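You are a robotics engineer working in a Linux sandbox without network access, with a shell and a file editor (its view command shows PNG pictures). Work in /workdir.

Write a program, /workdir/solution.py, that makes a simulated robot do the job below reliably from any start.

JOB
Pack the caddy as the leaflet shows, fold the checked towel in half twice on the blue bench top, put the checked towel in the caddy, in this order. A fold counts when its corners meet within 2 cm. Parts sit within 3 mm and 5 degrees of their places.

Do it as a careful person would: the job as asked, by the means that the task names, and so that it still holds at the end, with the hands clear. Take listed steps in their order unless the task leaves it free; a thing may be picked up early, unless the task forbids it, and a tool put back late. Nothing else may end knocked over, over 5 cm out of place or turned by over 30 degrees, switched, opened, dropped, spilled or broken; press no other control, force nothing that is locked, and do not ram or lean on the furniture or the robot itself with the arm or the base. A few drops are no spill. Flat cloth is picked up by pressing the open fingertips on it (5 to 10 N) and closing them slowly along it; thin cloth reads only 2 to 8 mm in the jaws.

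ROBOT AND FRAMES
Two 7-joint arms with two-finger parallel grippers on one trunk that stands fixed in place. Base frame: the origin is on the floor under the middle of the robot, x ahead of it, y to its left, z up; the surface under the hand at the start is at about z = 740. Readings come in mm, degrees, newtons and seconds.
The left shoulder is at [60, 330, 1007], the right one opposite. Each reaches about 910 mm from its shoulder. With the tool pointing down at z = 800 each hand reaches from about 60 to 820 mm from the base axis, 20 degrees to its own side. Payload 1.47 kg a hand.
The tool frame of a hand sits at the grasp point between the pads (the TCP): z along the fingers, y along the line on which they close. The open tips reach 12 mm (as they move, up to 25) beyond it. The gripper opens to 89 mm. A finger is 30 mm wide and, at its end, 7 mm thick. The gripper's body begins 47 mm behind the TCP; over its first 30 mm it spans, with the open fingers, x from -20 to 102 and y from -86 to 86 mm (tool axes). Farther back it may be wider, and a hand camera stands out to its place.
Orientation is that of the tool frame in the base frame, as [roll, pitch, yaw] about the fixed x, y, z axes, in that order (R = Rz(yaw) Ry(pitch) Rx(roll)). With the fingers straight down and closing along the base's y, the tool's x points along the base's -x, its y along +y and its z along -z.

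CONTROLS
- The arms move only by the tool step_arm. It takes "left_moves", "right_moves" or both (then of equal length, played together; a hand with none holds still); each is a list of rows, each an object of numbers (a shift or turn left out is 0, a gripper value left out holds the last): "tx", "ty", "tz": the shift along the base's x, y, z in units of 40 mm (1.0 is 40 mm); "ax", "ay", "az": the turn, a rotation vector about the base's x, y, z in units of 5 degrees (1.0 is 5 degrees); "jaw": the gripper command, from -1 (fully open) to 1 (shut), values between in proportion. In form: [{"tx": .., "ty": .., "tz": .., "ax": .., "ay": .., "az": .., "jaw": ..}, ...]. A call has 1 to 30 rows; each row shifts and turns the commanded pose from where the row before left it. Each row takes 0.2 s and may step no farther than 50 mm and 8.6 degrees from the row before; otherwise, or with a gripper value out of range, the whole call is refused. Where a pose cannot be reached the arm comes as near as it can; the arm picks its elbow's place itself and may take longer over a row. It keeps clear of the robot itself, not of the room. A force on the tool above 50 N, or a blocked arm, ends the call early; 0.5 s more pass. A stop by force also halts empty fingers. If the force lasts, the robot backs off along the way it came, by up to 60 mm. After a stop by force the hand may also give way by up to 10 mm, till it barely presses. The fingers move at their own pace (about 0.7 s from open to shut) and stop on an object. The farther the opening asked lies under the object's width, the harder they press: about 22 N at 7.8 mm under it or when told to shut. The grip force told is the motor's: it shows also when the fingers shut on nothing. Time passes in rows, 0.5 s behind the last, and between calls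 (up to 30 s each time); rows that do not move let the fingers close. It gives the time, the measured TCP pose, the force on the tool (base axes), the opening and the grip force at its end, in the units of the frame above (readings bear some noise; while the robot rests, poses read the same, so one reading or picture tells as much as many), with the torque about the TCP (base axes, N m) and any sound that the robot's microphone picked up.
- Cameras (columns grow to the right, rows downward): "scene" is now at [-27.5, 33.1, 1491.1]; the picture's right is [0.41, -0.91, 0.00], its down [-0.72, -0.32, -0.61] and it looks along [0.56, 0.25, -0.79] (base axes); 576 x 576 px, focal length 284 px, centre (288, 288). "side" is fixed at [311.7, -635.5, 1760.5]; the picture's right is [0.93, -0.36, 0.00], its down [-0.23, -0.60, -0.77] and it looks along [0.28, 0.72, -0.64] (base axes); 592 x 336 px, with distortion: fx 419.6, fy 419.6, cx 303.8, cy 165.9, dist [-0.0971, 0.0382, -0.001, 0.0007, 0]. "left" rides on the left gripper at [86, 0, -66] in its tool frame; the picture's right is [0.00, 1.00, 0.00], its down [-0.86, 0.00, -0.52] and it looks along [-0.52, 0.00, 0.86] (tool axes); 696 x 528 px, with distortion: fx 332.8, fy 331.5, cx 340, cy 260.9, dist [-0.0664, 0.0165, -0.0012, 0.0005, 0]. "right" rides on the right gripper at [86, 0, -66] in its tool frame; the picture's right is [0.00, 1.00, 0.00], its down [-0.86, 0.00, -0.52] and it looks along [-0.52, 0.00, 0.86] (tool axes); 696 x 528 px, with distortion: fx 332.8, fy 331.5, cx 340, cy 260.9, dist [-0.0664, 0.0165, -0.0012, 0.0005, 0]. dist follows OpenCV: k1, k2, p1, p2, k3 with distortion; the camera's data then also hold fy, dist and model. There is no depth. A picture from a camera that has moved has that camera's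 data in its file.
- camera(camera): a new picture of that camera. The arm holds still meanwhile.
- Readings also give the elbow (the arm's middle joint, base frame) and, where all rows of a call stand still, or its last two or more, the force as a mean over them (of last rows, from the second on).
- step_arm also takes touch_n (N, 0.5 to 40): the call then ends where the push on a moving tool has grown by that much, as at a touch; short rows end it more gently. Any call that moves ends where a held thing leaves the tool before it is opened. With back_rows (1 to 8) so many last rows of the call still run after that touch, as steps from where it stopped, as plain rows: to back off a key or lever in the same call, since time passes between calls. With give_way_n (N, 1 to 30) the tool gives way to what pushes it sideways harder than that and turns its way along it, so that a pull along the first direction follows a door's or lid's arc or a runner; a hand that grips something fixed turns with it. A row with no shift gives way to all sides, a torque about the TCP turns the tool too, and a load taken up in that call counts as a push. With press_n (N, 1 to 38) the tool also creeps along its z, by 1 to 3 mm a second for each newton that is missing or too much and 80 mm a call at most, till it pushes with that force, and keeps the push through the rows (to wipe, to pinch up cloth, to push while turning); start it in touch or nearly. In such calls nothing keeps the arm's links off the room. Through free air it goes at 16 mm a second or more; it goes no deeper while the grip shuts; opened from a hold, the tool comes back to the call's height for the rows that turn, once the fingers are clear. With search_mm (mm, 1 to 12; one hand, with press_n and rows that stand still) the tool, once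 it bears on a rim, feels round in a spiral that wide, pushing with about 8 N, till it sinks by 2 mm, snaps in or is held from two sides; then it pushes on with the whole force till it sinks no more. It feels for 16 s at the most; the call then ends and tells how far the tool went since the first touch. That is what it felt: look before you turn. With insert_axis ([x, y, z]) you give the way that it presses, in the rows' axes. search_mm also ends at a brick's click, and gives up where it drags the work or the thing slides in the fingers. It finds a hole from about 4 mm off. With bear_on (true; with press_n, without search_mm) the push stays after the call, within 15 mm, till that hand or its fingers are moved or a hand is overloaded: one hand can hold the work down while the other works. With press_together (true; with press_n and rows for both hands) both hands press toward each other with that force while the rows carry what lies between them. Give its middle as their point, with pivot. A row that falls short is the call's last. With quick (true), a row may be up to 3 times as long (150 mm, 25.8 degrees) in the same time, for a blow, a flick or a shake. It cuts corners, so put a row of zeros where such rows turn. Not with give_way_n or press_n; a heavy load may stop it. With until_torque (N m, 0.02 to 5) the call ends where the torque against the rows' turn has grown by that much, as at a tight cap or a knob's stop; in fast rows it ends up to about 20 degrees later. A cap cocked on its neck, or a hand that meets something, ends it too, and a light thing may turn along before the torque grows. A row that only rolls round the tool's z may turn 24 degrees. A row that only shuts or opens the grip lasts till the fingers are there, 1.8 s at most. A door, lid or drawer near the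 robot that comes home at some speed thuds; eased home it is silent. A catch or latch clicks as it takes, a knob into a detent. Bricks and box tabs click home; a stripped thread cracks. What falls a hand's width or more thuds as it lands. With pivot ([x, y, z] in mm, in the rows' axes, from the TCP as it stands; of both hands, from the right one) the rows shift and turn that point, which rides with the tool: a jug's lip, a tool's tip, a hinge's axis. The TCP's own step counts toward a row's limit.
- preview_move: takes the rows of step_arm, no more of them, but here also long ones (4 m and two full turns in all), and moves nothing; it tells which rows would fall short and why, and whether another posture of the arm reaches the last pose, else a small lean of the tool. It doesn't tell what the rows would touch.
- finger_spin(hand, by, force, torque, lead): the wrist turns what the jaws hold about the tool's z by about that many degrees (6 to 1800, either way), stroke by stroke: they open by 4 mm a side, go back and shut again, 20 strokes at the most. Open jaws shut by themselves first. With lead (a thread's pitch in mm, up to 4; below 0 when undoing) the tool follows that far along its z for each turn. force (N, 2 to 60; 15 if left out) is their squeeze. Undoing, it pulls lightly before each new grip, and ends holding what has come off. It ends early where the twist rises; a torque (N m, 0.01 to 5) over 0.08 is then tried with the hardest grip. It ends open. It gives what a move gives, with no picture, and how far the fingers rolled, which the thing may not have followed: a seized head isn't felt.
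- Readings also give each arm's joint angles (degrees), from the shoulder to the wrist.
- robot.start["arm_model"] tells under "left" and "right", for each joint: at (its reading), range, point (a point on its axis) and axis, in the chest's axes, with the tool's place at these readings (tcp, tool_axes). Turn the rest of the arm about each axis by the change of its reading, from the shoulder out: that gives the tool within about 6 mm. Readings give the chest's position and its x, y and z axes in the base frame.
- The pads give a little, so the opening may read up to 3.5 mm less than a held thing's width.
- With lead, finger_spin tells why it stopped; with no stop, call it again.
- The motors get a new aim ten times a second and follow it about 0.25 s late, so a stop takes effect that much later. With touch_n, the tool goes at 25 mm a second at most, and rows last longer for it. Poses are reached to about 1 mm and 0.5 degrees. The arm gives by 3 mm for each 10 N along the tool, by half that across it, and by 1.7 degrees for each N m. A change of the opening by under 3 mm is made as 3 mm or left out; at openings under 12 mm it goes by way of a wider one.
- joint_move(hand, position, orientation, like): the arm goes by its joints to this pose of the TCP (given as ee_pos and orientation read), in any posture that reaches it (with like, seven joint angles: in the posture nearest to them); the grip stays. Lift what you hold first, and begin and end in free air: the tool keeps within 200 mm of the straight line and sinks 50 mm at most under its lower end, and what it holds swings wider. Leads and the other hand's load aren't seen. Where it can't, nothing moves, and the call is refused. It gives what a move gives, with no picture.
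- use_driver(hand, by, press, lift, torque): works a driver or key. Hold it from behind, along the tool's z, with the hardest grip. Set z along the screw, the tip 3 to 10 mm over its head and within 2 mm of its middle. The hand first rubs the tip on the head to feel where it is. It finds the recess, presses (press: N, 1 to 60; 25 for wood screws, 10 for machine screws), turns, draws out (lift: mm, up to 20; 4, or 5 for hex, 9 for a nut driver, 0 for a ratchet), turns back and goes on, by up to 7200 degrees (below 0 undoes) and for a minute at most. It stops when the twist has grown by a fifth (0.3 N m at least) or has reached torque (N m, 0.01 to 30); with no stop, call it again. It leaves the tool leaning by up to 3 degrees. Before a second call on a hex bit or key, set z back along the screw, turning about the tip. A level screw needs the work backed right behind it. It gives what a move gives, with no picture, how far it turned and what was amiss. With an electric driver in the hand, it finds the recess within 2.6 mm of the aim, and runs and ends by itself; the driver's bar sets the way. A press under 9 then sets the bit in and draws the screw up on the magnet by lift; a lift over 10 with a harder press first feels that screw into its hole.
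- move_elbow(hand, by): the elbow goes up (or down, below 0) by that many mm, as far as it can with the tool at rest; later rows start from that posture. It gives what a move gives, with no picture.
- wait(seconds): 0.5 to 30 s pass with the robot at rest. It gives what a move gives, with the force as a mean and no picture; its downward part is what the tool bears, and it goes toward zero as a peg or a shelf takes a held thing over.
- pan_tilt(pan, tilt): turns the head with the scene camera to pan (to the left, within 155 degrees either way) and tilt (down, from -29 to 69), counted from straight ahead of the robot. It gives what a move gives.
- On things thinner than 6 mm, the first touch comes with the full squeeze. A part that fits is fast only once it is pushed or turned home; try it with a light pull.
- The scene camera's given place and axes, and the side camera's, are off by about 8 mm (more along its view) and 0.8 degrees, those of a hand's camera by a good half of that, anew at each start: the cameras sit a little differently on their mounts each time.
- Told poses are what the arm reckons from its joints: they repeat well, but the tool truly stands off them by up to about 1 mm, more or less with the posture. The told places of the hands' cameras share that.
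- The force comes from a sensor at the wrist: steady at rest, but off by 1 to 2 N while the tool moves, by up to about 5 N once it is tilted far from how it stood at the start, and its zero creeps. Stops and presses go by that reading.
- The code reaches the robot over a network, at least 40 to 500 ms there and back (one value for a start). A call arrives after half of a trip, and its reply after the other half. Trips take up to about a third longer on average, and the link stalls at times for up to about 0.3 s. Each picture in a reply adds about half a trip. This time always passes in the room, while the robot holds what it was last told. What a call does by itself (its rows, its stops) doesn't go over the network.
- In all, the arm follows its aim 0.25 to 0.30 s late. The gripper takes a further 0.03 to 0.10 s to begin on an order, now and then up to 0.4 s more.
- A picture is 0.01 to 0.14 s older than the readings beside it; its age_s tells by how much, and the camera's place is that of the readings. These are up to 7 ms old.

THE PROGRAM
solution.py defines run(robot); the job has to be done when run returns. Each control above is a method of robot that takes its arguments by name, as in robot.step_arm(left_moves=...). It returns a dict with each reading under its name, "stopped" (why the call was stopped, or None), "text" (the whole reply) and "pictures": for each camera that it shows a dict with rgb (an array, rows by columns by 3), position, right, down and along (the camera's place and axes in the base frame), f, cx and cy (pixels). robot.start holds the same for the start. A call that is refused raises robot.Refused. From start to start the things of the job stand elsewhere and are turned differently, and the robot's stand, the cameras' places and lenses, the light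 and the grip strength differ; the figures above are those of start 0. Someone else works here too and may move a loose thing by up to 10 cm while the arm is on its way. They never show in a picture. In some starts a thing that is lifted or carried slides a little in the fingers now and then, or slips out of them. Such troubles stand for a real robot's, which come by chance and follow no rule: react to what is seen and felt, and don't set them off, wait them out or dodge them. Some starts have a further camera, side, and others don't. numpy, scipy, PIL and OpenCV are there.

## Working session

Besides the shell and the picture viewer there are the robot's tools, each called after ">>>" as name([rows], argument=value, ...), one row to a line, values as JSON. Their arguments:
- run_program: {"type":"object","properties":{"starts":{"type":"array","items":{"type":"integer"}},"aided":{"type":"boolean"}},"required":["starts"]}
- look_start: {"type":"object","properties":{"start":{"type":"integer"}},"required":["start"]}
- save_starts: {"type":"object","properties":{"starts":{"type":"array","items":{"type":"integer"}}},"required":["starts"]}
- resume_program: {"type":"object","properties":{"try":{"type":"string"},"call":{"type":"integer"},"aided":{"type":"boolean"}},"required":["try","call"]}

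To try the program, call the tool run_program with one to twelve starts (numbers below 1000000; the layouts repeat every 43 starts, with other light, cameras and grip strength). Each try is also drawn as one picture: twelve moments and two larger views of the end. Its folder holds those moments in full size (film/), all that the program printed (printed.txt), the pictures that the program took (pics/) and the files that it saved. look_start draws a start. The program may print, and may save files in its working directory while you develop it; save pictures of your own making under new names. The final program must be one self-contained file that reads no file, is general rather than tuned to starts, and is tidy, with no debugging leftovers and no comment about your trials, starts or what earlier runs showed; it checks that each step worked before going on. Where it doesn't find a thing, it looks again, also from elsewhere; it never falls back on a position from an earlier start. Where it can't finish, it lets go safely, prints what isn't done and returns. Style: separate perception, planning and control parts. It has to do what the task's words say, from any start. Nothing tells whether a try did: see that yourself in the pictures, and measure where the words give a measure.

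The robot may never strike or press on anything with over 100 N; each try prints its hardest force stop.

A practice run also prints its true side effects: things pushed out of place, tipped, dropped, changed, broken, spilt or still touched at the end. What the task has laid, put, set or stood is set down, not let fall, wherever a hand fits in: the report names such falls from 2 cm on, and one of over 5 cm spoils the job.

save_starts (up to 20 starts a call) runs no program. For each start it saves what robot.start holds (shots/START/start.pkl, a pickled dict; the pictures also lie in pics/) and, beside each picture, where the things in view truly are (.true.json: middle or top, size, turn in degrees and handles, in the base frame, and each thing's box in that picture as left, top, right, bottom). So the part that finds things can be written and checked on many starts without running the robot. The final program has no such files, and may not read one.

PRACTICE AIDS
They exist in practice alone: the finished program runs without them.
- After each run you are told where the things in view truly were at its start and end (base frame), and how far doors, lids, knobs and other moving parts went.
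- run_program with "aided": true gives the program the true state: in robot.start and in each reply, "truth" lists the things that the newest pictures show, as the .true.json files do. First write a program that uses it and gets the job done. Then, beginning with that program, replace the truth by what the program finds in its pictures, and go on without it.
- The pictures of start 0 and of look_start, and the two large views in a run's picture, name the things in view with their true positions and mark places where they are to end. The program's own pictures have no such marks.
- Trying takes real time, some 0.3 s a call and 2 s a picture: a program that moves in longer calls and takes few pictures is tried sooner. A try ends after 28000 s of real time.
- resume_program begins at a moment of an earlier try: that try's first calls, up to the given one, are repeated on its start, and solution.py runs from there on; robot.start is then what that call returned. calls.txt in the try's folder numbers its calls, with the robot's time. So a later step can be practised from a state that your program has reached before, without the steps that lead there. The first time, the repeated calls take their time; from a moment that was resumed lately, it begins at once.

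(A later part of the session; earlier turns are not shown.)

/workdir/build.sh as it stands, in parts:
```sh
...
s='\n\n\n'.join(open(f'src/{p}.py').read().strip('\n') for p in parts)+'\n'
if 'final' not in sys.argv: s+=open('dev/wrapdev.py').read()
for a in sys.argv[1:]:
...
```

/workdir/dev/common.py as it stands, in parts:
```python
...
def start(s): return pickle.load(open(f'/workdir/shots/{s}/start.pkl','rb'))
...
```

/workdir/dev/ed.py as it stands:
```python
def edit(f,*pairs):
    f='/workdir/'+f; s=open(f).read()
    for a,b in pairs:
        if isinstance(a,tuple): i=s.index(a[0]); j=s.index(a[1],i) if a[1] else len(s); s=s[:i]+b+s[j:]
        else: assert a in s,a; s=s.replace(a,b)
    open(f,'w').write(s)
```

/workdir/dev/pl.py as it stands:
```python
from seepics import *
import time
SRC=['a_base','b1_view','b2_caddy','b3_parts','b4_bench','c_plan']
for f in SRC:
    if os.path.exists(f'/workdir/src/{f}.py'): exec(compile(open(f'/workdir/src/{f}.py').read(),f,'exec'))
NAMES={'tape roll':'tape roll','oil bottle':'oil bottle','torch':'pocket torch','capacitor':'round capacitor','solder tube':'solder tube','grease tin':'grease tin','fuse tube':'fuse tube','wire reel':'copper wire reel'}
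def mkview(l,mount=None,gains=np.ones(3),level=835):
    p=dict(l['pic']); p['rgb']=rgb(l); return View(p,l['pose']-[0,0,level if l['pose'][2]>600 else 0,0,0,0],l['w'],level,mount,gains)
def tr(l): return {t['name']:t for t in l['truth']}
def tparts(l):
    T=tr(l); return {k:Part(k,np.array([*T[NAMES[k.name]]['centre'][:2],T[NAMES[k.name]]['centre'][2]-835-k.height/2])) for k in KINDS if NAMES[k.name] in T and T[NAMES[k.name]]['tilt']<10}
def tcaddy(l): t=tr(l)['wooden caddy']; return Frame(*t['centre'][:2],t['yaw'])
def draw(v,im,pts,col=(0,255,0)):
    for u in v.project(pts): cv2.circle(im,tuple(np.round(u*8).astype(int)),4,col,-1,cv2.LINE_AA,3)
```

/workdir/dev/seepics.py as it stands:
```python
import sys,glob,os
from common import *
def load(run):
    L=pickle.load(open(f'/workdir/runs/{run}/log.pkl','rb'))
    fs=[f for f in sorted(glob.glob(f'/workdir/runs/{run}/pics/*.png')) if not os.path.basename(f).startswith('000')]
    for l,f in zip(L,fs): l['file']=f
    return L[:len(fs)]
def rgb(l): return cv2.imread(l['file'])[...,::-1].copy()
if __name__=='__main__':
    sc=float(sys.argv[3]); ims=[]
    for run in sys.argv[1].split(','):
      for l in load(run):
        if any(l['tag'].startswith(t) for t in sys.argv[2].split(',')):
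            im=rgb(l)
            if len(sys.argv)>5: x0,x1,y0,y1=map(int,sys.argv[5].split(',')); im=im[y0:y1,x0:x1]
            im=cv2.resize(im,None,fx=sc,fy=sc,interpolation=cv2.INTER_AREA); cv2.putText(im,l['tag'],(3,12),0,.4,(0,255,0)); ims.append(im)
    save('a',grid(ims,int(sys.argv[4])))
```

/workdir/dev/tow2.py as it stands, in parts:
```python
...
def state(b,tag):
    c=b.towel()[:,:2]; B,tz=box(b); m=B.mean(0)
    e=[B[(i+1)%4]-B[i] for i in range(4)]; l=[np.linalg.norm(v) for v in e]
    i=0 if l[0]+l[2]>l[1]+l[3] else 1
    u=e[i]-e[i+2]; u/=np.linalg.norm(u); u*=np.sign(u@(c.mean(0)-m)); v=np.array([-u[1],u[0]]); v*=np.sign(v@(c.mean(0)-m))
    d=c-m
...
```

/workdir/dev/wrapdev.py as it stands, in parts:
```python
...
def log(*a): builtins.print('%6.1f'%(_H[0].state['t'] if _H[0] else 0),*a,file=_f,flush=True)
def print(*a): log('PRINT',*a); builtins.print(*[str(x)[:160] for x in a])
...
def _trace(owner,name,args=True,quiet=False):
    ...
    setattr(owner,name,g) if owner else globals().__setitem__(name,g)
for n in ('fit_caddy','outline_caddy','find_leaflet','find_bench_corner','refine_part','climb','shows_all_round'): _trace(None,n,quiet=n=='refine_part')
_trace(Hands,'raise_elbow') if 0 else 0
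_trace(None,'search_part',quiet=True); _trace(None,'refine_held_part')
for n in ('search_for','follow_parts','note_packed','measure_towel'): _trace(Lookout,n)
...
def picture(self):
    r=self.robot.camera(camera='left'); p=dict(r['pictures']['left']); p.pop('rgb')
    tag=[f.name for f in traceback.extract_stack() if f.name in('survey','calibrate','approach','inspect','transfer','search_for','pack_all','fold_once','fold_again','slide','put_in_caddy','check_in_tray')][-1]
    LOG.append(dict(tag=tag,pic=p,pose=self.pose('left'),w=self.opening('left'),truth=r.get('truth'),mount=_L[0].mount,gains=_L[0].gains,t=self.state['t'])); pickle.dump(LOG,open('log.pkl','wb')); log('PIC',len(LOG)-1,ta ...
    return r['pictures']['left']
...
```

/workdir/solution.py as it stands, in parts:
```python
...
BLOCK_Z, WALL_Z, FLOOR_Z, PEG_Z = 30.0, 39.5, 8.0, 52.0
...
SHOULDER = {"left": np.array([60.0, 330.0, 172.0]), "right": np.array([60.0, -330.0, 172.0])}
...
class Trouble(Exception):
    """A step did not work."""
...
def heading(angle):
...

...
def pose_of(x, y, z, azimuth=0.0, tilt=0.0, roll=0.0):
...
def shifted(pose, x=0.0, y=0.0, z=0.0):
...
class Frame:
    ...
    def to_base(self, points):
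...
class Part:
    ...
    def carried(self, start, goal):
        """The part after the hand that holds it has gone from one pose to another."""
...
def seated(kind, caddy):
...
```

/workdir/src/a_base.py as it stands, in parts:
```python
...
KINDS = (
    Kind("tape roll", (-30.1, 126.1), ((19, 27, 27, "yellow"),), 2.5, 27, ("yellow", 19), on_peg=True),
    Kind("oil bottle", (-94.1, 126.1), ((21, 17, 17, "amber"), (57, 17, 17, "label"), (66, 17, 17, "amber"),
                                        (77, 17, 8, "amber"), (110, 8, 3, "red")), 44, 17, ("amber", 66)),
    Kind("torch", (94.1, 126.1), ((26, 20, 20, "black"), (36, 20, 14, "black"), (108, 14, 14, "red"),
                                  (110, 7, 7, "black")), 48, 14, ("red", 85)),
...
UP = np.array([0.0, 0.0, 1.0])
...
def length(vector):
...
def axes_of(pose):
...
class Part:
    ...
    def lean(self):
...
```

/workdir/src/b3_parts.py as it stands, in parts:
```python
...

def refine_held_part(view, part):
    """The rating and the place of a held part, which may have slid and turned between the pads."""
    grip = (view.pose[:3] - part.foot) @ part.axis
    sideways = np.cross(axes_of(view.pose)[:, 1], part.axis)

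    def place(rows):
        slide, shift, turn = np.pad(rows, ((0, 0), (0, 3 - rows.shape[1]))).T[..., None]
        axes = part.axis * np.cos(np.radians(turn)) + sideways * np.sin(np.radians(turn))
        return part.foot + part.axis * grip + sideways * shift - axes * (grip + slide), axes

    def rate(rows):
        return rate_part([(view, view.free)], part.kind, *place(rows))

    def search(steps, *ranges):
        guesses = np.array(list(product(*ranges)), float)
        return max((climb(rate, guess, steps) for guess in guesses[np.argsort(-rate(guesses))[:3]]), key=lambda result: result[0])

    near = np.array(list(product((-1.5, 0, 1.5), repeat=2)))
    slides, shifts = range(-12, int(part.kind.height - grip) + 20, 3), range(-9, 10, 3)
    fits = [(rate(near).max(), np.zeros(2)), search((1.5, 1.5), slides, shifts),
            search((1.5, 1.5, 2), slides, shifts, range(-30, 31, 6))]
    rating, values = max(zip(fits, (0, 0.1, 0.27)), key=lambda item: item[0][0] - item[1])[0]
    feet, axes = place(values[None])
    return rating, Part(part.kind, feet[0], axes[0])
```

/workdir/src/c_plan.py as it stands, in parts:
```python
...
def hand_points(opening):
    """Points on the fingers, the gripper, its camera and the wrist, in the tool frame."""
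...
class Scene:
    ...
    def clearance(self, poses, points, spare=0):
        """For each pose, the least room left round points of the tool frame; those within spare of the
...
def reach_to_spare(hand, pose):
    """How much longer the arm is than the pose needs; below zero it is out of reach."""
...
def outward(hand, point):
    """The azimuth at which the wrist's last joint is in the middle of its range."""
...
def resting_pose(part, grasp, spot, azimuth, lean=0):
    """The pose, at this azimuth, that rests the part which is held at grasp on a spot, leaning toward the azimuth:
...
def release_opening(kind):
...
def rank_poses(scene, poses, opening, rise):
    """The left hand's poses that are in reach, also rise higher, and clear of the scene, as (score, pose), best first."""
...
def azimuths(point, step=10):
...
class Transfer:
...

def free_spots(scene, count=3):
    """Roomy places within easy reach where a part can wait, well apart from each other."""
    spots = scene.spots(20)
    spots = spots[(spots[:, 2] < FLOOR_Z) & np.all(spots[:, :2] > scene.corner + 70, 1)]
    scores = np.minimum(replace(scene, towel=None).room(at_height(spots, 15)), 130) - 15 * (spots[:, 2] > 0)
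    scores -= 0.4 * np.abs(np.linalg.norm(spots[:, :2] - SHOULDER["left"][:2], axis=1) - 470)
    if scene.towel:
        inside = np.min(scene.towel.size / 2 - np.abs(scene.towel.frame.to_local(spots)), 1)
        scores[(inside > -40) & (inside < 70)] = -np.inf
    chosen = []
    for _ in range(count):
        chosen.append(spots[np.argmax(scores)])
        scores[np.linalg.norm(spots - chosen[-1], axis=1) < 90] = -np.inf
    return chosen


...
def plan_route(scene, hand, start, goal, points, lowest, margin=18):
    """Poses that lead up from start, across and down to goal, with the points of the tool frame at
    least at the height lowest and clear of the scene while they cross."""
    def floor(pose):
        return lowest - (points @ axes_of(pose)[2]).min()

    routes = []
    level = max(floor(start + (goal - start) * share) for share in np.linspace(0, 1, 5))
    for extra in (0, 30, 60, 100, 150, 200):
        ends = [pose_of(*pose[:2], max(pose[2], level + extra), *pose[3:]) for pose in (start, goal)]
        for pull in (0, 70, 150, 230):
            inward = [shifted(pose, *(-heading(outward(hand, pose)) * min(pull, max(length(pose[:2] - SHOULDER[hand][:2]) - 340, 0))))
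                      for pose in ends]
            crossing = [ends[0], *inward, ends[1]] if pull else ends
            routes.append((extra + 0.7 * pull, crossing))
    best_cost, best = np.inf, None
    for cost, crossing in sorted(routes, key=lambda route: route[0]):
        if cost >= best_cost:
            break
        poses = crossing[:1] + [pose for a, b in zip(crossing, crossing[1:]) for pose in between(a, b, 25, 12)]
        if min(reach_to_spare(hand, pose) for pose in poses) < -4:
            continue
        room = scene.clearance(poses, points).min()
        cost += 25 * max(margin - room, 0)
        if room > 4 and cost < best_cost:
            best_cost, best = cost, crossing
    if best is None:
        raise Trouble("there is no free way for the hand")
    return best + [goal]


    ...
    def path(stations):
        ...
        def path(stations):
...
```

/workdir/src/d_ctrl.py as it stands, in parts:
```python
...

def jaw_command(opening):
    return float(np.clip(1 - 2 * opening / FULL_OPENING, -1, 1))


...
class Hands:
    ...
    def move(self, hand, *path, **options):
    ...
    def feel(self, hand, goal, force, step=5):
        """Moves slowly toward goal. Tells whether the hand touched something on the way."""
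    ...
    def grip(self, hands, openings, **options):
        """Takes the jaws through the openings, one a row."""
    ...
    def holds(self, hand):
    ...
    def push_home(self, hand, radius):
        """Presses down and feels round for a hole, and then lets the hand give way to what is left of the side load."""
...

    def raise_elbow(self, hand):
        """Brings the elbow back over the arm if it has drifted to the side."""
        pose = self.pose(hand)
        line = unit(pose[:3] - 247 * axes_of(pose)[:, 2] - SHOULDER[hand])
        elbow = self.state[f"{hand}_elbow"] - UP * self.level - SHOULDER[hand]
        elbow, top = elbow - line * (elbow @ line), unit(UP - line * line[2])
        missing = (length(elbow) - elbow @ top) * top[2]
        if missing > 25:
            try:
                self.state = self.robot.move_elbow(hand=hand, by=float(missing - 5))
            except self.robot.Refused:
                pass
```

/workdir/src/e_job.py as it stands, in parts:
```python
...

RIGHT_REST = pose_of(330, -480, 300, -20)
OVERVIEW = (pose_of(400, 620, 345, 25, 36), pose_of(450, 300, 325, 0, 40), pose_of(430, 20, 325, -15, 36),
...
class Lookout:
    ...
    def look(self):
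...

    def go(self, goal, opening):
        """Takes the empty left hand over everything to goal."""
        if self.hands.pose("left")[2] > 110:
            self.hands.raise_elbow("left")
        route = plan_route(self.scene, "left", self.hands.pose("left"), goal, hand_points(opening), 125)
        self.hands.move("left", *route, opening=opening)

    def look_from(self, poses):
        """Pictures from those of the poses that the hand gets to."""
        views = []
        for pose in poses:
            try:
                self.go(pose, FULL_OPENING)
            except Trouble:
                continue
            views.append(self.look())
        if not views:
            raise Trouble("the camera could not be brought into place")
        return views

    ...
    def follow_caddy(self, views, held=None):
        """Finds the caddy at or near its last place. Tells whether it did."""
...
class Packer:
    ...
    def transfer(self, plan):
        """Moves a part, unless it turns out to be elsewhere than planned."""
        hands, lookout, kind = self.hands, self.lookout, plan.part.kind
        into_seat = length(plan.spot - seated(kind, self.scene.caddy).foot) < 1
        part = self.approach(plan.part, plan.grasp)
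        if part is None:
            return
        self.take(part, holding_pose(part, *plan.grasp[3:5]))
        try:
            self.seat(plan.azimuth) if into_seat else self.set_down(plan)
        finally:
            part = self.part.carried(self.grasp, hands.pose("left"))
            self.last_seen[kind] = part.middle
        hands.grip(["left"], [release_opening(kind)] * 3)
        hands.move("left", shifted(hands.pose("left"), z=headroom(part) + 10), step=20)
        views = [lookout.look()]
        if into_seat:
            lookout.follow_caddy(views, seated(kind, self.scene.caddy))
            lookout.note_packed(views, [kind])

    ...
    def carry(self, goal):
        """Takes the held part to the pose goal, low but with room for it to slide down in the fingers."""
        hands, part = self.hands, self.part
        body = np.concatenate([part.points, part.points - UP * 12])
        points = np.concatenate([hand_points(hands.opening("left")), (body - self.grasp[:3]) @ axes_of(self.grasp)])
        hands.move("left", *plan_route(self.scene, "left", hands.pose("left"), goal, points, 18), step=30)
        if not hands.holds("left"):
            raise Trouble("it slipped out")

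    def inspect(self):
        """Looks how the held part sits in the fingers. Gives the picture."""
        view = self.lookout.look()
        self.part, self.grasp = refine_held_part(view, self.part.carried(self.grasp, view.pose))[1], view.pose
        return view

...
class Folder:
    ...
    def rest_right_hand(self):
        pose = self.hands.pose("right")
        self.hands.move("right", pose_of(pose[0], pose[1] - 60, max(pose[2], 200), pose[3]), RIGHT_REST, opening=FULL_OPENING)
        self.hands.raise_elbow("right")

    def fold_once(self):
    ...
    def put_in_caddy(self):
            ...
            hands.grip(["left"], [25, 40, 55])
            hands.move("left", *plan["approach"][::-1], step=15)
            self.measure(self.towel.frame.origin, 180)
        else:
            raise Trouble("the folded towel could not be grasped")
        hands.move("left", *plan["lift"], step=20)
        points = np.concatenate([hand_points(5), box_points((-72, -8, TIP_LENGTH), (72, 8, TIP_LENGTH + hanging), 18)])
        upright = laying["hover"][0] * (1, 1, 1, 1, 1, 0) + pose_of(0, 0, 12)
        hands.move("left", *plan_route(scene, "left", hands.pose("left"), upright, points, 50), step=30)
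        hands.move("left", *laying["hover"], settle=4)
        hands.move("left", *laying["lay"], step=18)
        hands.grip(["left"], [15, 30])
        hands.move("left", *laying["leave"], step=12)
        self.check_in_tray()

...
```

```bash
cd /workdir; cat > dev/post.py <<'EOF'
import re,sys,glob,ast
import numpy as np
for f in sorted(sum((glob.glob(f'/workdir/runs/{a}/log.txt') for a in sys.argv[1:]),[])):
    prev=None; print(f.split('/')[-2]); mx=np.zeros(7)
    for line in open(f):
        m=re.match(r'\s*([\d.]+)\s+\. l .*?(\[[^\]]*\]) F .* q (\[[^\]]*\]) E (\[[^\]]*\])',line)
        if not m: continue
        t=float(m[1]); p,q,E=(np.array(ast.literal_eval(m[i])) for i in (2,3,4)); mx=np.maximum(mx,abs(q))
        if prev is not None and (abs(q[0])>100)!=(abs(prev[1][0])>100): print('  ',t,prev[0].round().astype(int),prev[1],prev[2],'->',p.round().astype(int),q,E)
        prev=p,q,E
    print('   max',mx)
EOF
python dev/post.py '025*' '023*'; python - <<'EOF'
import pickle
s=pickle.load(open('/workdir/shots/0/start.pkl','rb'))
m=s['arm_model']['left']
print(m)
EOF
```

```text
023_start11
   max [0. 0. 0. 0. 0. 0. 0.]
023_start30
   max [0. 0. 0. 0. 0. 0. 0.]
025_start12
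   max [ 91.  76.  78. 162.  66. 103. 148.]
025_start13
   max [ 76.  68.  64. 164.  57. 100. 142.]
025_start14
   max [ 83.  57. 104. 163.  64.  96. 139.]
025_start15
   217.6 [489 604 115 -68  30   0] [ 74 -48 -98 102 -18  73 -89] [  49  558 1198] -> [690 -88 105 -34  30   0] [ 172  -68 -100   73  -82   61   33] [ 340  316 1107]
   245.1 [677 -48 216 -59  23   0] [175 -63 -92  55 -64  81  -6] [ 326  302 1137] -> [400 621 345  25  36   0] [ 53 -74 -42 118 -68  89  30] [ -74  568 1126]
   max [175.  74. 104. 170.  89. 102. 144.]
025_start16
   315.4 [416 654 238   3  21   0] [ 100   13 -152  117   25   63  -58] [  80  304 1303] -> [265 223 308  -2  21   0] [ 118   87 -160  132   42  115  -36] [ -60   66 1073]
   395.6 [245 153 313  -3  21   0] [ 139   84 -154  129   41  109  -15] [-142  126 1086] -> [344 645 267  48  21   0] [  99   31 -154  127   18   61  -14] [  66  219 1283]
   400.7 [344 645 267  48  21   0] [  99   31 -154  127   18   61  -14] [  66  219 1283] -> [331 148  41 -90   0   0] [ 154   38 -121  151   38   58  -86] [ -62  221 1256]
   max [176. 118. 160. 164.  61. 115. 154.]
025_start17
   max [ 80.  68.  73. 168.  73. 102. 163.]
{'at': [-73.24, -24.97, 40.84, 114.74, 16.06, 84.87, 143.34], 'range': [[-175.0, 175.0], [-116.0, 118.0], [-175.0, 175.0], [-3.0, 181.0], [-175.0, 175.0], [-95.0, 178.0], [-175.0, 175.0]], 'point': [[60.0, 330.0, 0.0], [60.0, 330.0, 0.0], [24.3, 211.6, 265.6], [67.6, 236.2, 282.4], [359.5, 426.4, 325.9], [359.5, 426.4, 325.9], [420.5, 471.8, 228.9]], 'axis': [[0.0, 0.0, -1.0], [-0.9575, 0.2884, 0.0], [0.1217, 0.4042, -0.9065], [-0.5534, 0.7859, 0.276], [-0.7993, -0.5942, 0.0894], [-0.5966, 0.8025, 0.0005], [0.0003, -0.0004, 1.0]], 'slides': [False, False, False, False, False, False, False], 'tcp': [420.4, 471.9, 79.1], 'tool_axes':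 [[-1.0, 0.0006, 0.0003], [0.0006, 1.0, 0.0004], [-0.0003, 0.0004, -1.0]]}
```

```bash
cd /workdir/dev; cat > /tmp/h.py <<'EOF'
from pl import *
import re
n=0
for run in sorted(os.listdir('/workdir/runs')):
    if run[:3]<'023' or not os.path.exists(f'/workdir/runs/{run}/log.pkl'): continue
    L=load(run); txt=open(f'/workdir/runs/{run}/log.txt').read().splitlines()
    for i,line in enumerate(txt):
        m=re.search(r'PIC (\d+) inspect',line)
        if not m: continue
        l=L[int(m[1])]; r=next(x for x in txt[i:] if 'refine_held_part' in x)
        k=next(k for k in KINDS if k.name[:4] in r); t=tr(l).get(NAMES[k.name])
        m2=re.search(r'\(([\d.-]+) .*@(\[[^\]]*\])( ax(\[[^\]]*\]))?',r); foot=np.array(eval(m2[2])); ax=np.array(eval(m2[4])) if m2[4] else UP
        n+=1
        if t is None: print(run,m[1],'no truth'); continue
        err=foot+ax*k.height/2-(np.array(t['centre'])-[0,0,835]); lean=np.degrees(np.arccos(min(ax[2],1)))
        if abs(lean-t['tilt'])>3 or t['tilt']>3 or length(err)>3.5: print(run,m[1],k.name,m2[1],'hand tilt',l['pose'][4].round(),'fit lean',lean.round(),'true',t['tilt'],'err',err.round(1))
print(n)
EOF
PYTHONPATH=. python /tmp/h.py
```

```text
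Traceback (most recent call last):
  File "/tmp/h.py", line 1, in <module>
    from pl import *
  File "/workdir/dev/pl.py", line 1, in <module>
    from seepics import *
  File "/workdir/dev/seepics.py", line 2, in <module>
    from common import *
  File "/workdir/dev/common.py", line 1, in <module>
    import pickle, json, glob, numpy as np, cv2
ModuleNotFoundError: No module named 'cv2'
```

```bash
cd /workdir/dev; cat > py <<'EOF'
#!/bin/bash
cd /workdir/dev; PYTHONPATH=/workdir/dev:$PYTHONPATH exec python "$@"
EOF
chmod +x py; sed -i '1i np_print=1' /tmp/h.py; ./py /tmp/h.py
```

```text
023_start30 74 wire reel 0.79 hand tilt 30.0 fit lean 0.0 true 0 err [0.3 1.  4.1]
024_start10 35 solder tube 1.07 hand tilt 75.0 fit lean 28.0 true 1 err [ 13.9 -22.5 -10.6]
024_start10 40 solder tube 0.81 hand tilt 52.0 fit lean 89.0 true 89 err [-0.5 -0.3  1.5]
024_start10 45 solder tube 1.13 hand tilt 75.0 fit lean 28.0 true 4 err [ 14.7 -14.8  -8.2]
024_start10 50 solder tube 0.80 hand tilt 30.0 fit lean 91.0 true 79 err [ -3.7   5.8 -13.3]
024_start6 26 oil bottle 0.78 hand tilt 75.0 fit lean 0.0 true 1 err [ 1.4  2.6 -4.5]
024_start6 38 grease tin 0.58 hand tilt 15.0 fit lean 0.0 true 0 err [0.7 0.4 4.1]
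024_start7 48 torch 0.51 hand tilt 75.0 fit lean 0.0 true 4 err [-2.6 -3.4  4.2]
024_start7 57 solder tube 1.04 hand tilt 75.0 fit lean 27.0 true 0 err [-19.6  13.4  -8.8]
025_start12 28 fuse tube 1.13 hand tilt 15.0 fit lean 34.0 true 0 err [  7.3 -12.    1.2]
025_start12 29 fuse tube 1.04 hand tilt 49.0 fit lean 0.0 true 50 err [  8.7 -13.9 -18.4]
025_start14 20 solder tube 0.63 hand tilt 15.0 fit lean 33.0 true 0 err [-18.8  -2.    0.3]
025_start14 21 solder tube 0.80 hand tilt 48.0 fit lean 0.0 true 33 err [-16.1  -2.   -9.6]
025_start14 22 solder tube 0.91 hand tilt 48.0 fit lean 0.0 true 34 err [-15.4  -2.  -10.5]
025_start14 23 solder tube 0.90 hand tilt 48.0 fit lean 0.0 true 34 err [-15.2  -1.4  -9.8]
025_start14 28 grease tin 0.71 hand tilt 15.0 fit lean 0.0 true 1 err [1.1 0.4 4.4]
025_start15 31 fuse tube 1.02 hand tilt 30.0 fit lean 16.0 true 1 err [-3.4  4.7 -1.2]
025_start15 32 fuse tube 1.01 hand tilt 46.0 fit lean 0.0 true 6 err [-1.6  2.1 -3.7]
025_start16 23 solder tube 0.65 hand tilt 0.0 fit lean 0.0 true 0 err [-0.5 -2.3 -4.2]
95
```

```bash
cd /workdir/dev; cat > /tmp/h2.py <<'EOF'
from pl import *
import re
out=[]
for run in sorted(os.listdir('/workdir/runs')):
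    if run[:3]<'023' or not os.path.exists(f'/workdir/runs/{run}/log.pkl'): continue
    L=load(run); txt=open(f'/workdir/runs/{run}/log.txt').read().splitlines()
    first=False
    for i,line in enumerate(txt):
        m=re.search(r'PIC (\d+) approach',line)
        if m: la=L[int(m[1])]
        if '> take' in line: k=next(k for k in KINDS if '('+k.name[:4] in line)
        if '> seat' in line or '> set_down' in line:
            g=np.array(eval(re.search(r'(\[[^\]]*\]) F',txt[i-1])[1])); first=True
        m=re.search(r'PIC (\d+) inspect',line)
        if m and first:
            first=False; l=L[int(m[1])]; t=tr(l).get(NAMES[k.name]); t0=tr(la).get(NAMES[k.name])
            if not t or not t0: continue
            a=(np.array(t0['centre'])-[0,0,835]-g[:3])@axes_of(g); b=(np.array(t['centre'])-[0,0,835]-l['pose'][:3])@axes_of(l['pose'])
            out.append(b-a)
            if length((b-a)[[0,2]])>2.2: print(run,m[1],k.name,'tilt',g[4].round(),l['pose'][4].round(),t0['tilt'],t['tilt'],(b-a).round(1))
print(len(out),np.std(out,0))
EOF
./py /tmp/h2.py; grep -c "left the tool\|slipped out" /workdir/runs/02[3-5]*/log.txt
```

```text
/workdir/runs/023_start11/log.txt:0
/workdir/runs/023_start30/log.txt:2
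/workdir/runs/024_start10/log.txt:2
/workdir/runs/024_start12/log.txt:0
/workdir/runs/024_start6/log.txt:2
/workdir/runs/024_start7/log.txt:4
/workdir/runs/025_start12/log.txt:2
/workdir/runs/025_start13/log.txt:0
/workdir/runs/025_start14/log.txt:0
/workdir/runs/025_start15/log.txt:0
/workdir/runs/025_start16/log.txt:2
/workdir/runs/025_start17/log.txt:0Traceback (most recent call last):
  File "/tmp/h2.py", line 13, in <module>
    g=np.array(eval(re.search(r'(\[[^\]]*\]) F',txt[i-1])[1])); first=True
                    ~~~~~~~~~~~~~~~~~~~~~~~~~~~~~~~~~~~~~^^^
TypeError: 'NoneType' object is not subscriptable
```

```bash
cd /workdir/dev; sed -i "s/g=np.array(eval(re.search(r'(\\\\\[\[^\\\\\]\]\*\\\\\]) F',txt\[i-1\])\[1\])); first=True/XX/" /tmp/h2.py; python - <<'EOF'
s=open('/tmp/h2.py').read()
i=s.index("        if '> seat' in line"); j=s.index("        m=re.search(r'PIC (\\d+) inspect'")
s=s[:i]+"""        if '> seat' in line or '> set_down' in line:
            prev=next(x for x in txt[i::-1] if ' . l ' in x)
            g=np.array(eval(re.search(r'(\\[[^\\]]*\\]) F',prev)[1])); first=True
"""+s[j:]
open('/tmp/h2.py','w').write(s)
EOF
./py /tmp/h2.py; grep -B3 "PRINT.*left the tool" /workdir/runs/025*/log.txt | cut -c14-200 | sed 's/ q \[.*//'
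```

```text
023_start30 74 wire reel tilt 30.0 30.0 0 0 [-2.5  1.4  3.3]
024_start10 50 solder tube tilt 30.0 30.0 58 79 [ 2.1  0.8 -9.3]
024_start10 55 grease tin tilt 0.0 0.0 0 0 [0.3 0.7 5.5]
024_start6 38 grease tin tilt 15.0 15.0 0 0 [-1.2  1.1  3.4]
025_start12 42 wire reel tilt 30.0 30.0 0 1 [-1.3  0.1  2.1]
025_start14 28 grease tin tilt 15.0 15.0 0 1 [-0.9  1.   3.8]
90 [0.7280937  0.94042239 1.46679365]
/025_start12/log.txt-  76.8    . l 8 [705.6, -24.5, 70.6, -28.5, 15.3, 0.2] F [0.1, -0.1, -0.1] w 33.6 25.7
/025_start12/log.txt-  76.8 > seat (-51.36)
/025_start12/log.txt-  78.4    . l 28 [693.2, -12.1, 159.6, -29.2, 15.0, 0.4] F [0.3, 0.1, -0.4] w 0.0 22.6
/025_start12/log.txt:  78.4 PRINT Packing the oil bottle: stopped in row 5 (left hand): the held thing left the tool; the commanded pose is now the measured one.

/025_start16/log.txt- 101.4    . l 8 [545.0, 312.8, 72.1, -1.5, 0.3, 0.1] F [-0.1, 0.0, 0.2] w 28.0 26.7
/025_start16/log.txt- 101.4 > seat (28.98)
/025_start16/log.txt- 102.9    . l 14 [540.3, 327.3, 162.3, 0.3, 0.1, 0.3] F [0.1, -0.5, -0.1] w 0.0 21.6
/025_start16/log.txt: 102.9 PRINT Packing the torch: stopped in row 5 (left hand): the held thing left the tool; the commanded pose is now the measured one.
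```

```bash
cd /workdir/dev; cat > /tmp/e2.py <<'EOF'
from ed import edit
edit('src/b3_parts.py',(("\n\ndef refine_held_part",None),""))
edit('src/c_plan.py',
(("    routes = []\n    level =","    best_cost, best"),
'''    def raised(pose, z):
        """The pose as near to that height as is in reach."""
        steps = [shifted(pose, z=rise) for rise in np.linspace(max(z - pose[2], 0), 0, 12)]
        return next((step for step in steps if reach_to_spare(hand, step) > 0), pose)

    def drawn_in(pose, pull):
        return shifted(pose, *-heading(outward(hand, pose)) * np.clip(length(pose[:2] - SHOULDER[hand][:2]) - 340, 0, pull))

    level = max(floor(start + (goal - start) * share) for share in np.linspace(0, 1, 5))
    routes = []
    for extra, pull in product((0, 30, 60, 100, 150, 200), (0, 70, 150, 230)):
        stations = (start, drawn_in(start, pull), drawn_in(goal, pull), goal)
        routes.append((extra + 0.7 * pull, [raised(pose, level + extra) for pose in stations]))
'''),
('''        room = scene.clearance(poses, points).min()
        cost += 25 * max(margin - room, 0)
''','''        room = scene.clearance(poses, points).min()
        cost += 25 * max(margin - room, 0) + 5 * max(0, *(floor(pose) - pose[2] for pose in poses))
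'''),
('def free_spots(','''def plan_setting_aside(scene, part, grasp):
    """The pose that rests the part which is held at grasp on a free spot, upright if that can be."""
    for lean in (0, 90, -90):
        poses = [resting_pose(part, grasp, spot, azimuth, lean) for spot in free_spots(scene) for azimuth in azimuths(spot, 20)]
        for _, pose in rank_poses(scene, [pose for pose in poses if -45 < pose[4] < 80], release_opening(part.kind), 110):
            return pose
    raise Trouble("there is no free spot")


def free_spots('''),
)
edit('src/d_ctrl.py',
(("    def raise_elbow",None),
'''    def winding(self, hand):
        """How far the shoulder's two turning joints have drifted from the middle of their ranges."""
        angles = self.state[f"{hand}_joint angles"]
        return max(abs(angles[0]) - 30, abs(angles[2]))

    def unwind(self, hand):
        """Takes the arm to its easy posture. The hand has to be far from everything."""
        try:
            self.state = self.robot.joint_move(hand=hand, position=list(map(float, self.state[f"{hand}_ee_pos"])), like=EASY_POSTURE,
                                               orientation=list(map(float, self.state[f"{hand}_orientation"])))
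        except self.robot.Refused as refusal:
            print(f"The {hand} arm keeps its posture: {refusal}")
'''),
('def jaw_command(','''EASY_POSTURE = [0.0, -10.0, 0.0, 105.0, 0.0, 90.0, 0.0]
WOUND, STUCK = 70, 130


def jaw_command('''))
edit('src/e_job.py',
('RIGHT_REST = pose_of(330, -480, 300, -20)','LEFT_REST, RIGHT_REST = pose_of(400, 330, 330), pose_of(330, -480, 300, -20)'),
(('    def go(self, goal, opening):','    def look_from'),
'''    def travel(self, goal, points, lowest, **options):
        """Takes the left hand over everything to goal, by way of its rest if the arm has to unwind."""
        hands = self.hands

        def follow_route(goal):
            hands.move("left", *plan_route(self.scene, "left", hands.pose("left"), goal, points, lowest), **options)

        if hands.winding("left") < WOUND:
            follow_route(goal)
            if hands.winding("left") < STUCK:
                return
        follow_route(LEFT_REST)
        hands.unwind("left")
        follow_route(goal)

    def go(self, goal, opening):
        """Travels with the empty hand."""
        self.travel(goal, hand_points(opening), 125, opening=opening)

'''),
(('        try:\n            self.seat(plan.azimuth) if','        hands.grip(["left"], [release_opening'),
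'''        try:
            if not into_seat:
                self.set_down(resting_pose(self.part, self.grasp, plan.spot, plan.azimuth, plan.lean))
            elif not self.seat(plan.azimuth):
                self.set_down(plan_setting_aside(self.scene, self.part, self.grasp))
                raise Trouble("it did not go into its seat")
        finally:
            part = self.part.carried(self.grasp, hands.pose("left"))
            self.last_seen[kind] = part.middle
'''),
('''        hands.move("left", *plan_route(self.scene, "left", hands.pose("left"), goal, points, 18), step=30)
''','''        self.lookout.travel(goal, points, 18, step=30)
'''),
(('    def inspect(self):','\n\n# ====='),
'''    def sight_caddy(self):
        """Looks past the held part for the caddy. Tells whether it was seen."""
        view = self.lookout.look()
        return self.lookout.follow_caddy([view], self.part.carried(self.grasp, view.pose))

    def seat(self, azimuth):
        """Brings the held part over its seat and pushes it home. Tells whether it went in."""
        hands, scene, kind = self.hands, self.scene, self.part.kind
        depth, radii = BLOCK_Z - FLOOR_Z, [6, 9]

        def seated_pose(azimuth):
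            return resting_pose(self.part, self.grasp, seated(kind, scene.caddy).foot, azimuth)

        for _ in range(5):
            expected = scene.caddy.to_base(kind.seat)
            for height in (35, 125):
                self.carry(shifted(seated_pose(azimuth), z=depth + height))
                if self.sight_caddy():
                    break
            else:
                return False
            if length(scene.caddy.to_base(kind.seat) - expected) > 12:
                ranked = rank_poses(scene, map(seated_pose, azimuths(expected)), release_opening(kind), 110)
                azimuth = ranked[0][1][3] if ranked else azimuth
                continue
            home, radius = seated_pose(azimuth), radii.pop(0)
            hands.move("left", shifted(home, z=depth + 25), step=15)
            hands.feel("left", shifted(home, z=-8), 3, step=3)
            if hands.pose("left")[2] > home[2] + 2:
                hands.push_home("left", radius)
            if not hands.holds("left"):
                raise Trouble("it slipped out")
            if hands.pose("left")[2] < home[2] + 9:
                return True
            if not radii:
                break
        return False

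    def set_down(self, pose):
        """Brings the held part over a resting pose and lowers it till it rests."""
        self.carry(shifted(pose, z=25))
        self.hands.feel("left", shifted(pose, z=-10), 3, step=3)
'''),
('''        self.hands.raise_elbow("right")
''','''        if self.hands.winding("right") > WOUND:
            self.hands.unwind("right")
'''),
('''        hands.move("left", *plan_route(scene, "left", hands.pose("left"), upright, points, 50), step=30)
''','''        hands.move("left", *plan_route(scene, "left", hands.pose("left"), upright, points, 50), step=30)
'''),
)
edit('dev/wrapdev.py',("; _trace(None,'refine_held_part')",""),("_trace(Hands,'raise_elbow') if 0 else 0","_trace(Hands,'unwind')"),("'inspect',","'sight_caddy',"),("'refine_part','climb',","'refine_part',"))
EOF
./py /tmp/e2.py; cd ..; ./build.sh; python -m pyflakes solution.py 2>/dev/null | head
```

```text
1756 lines
```

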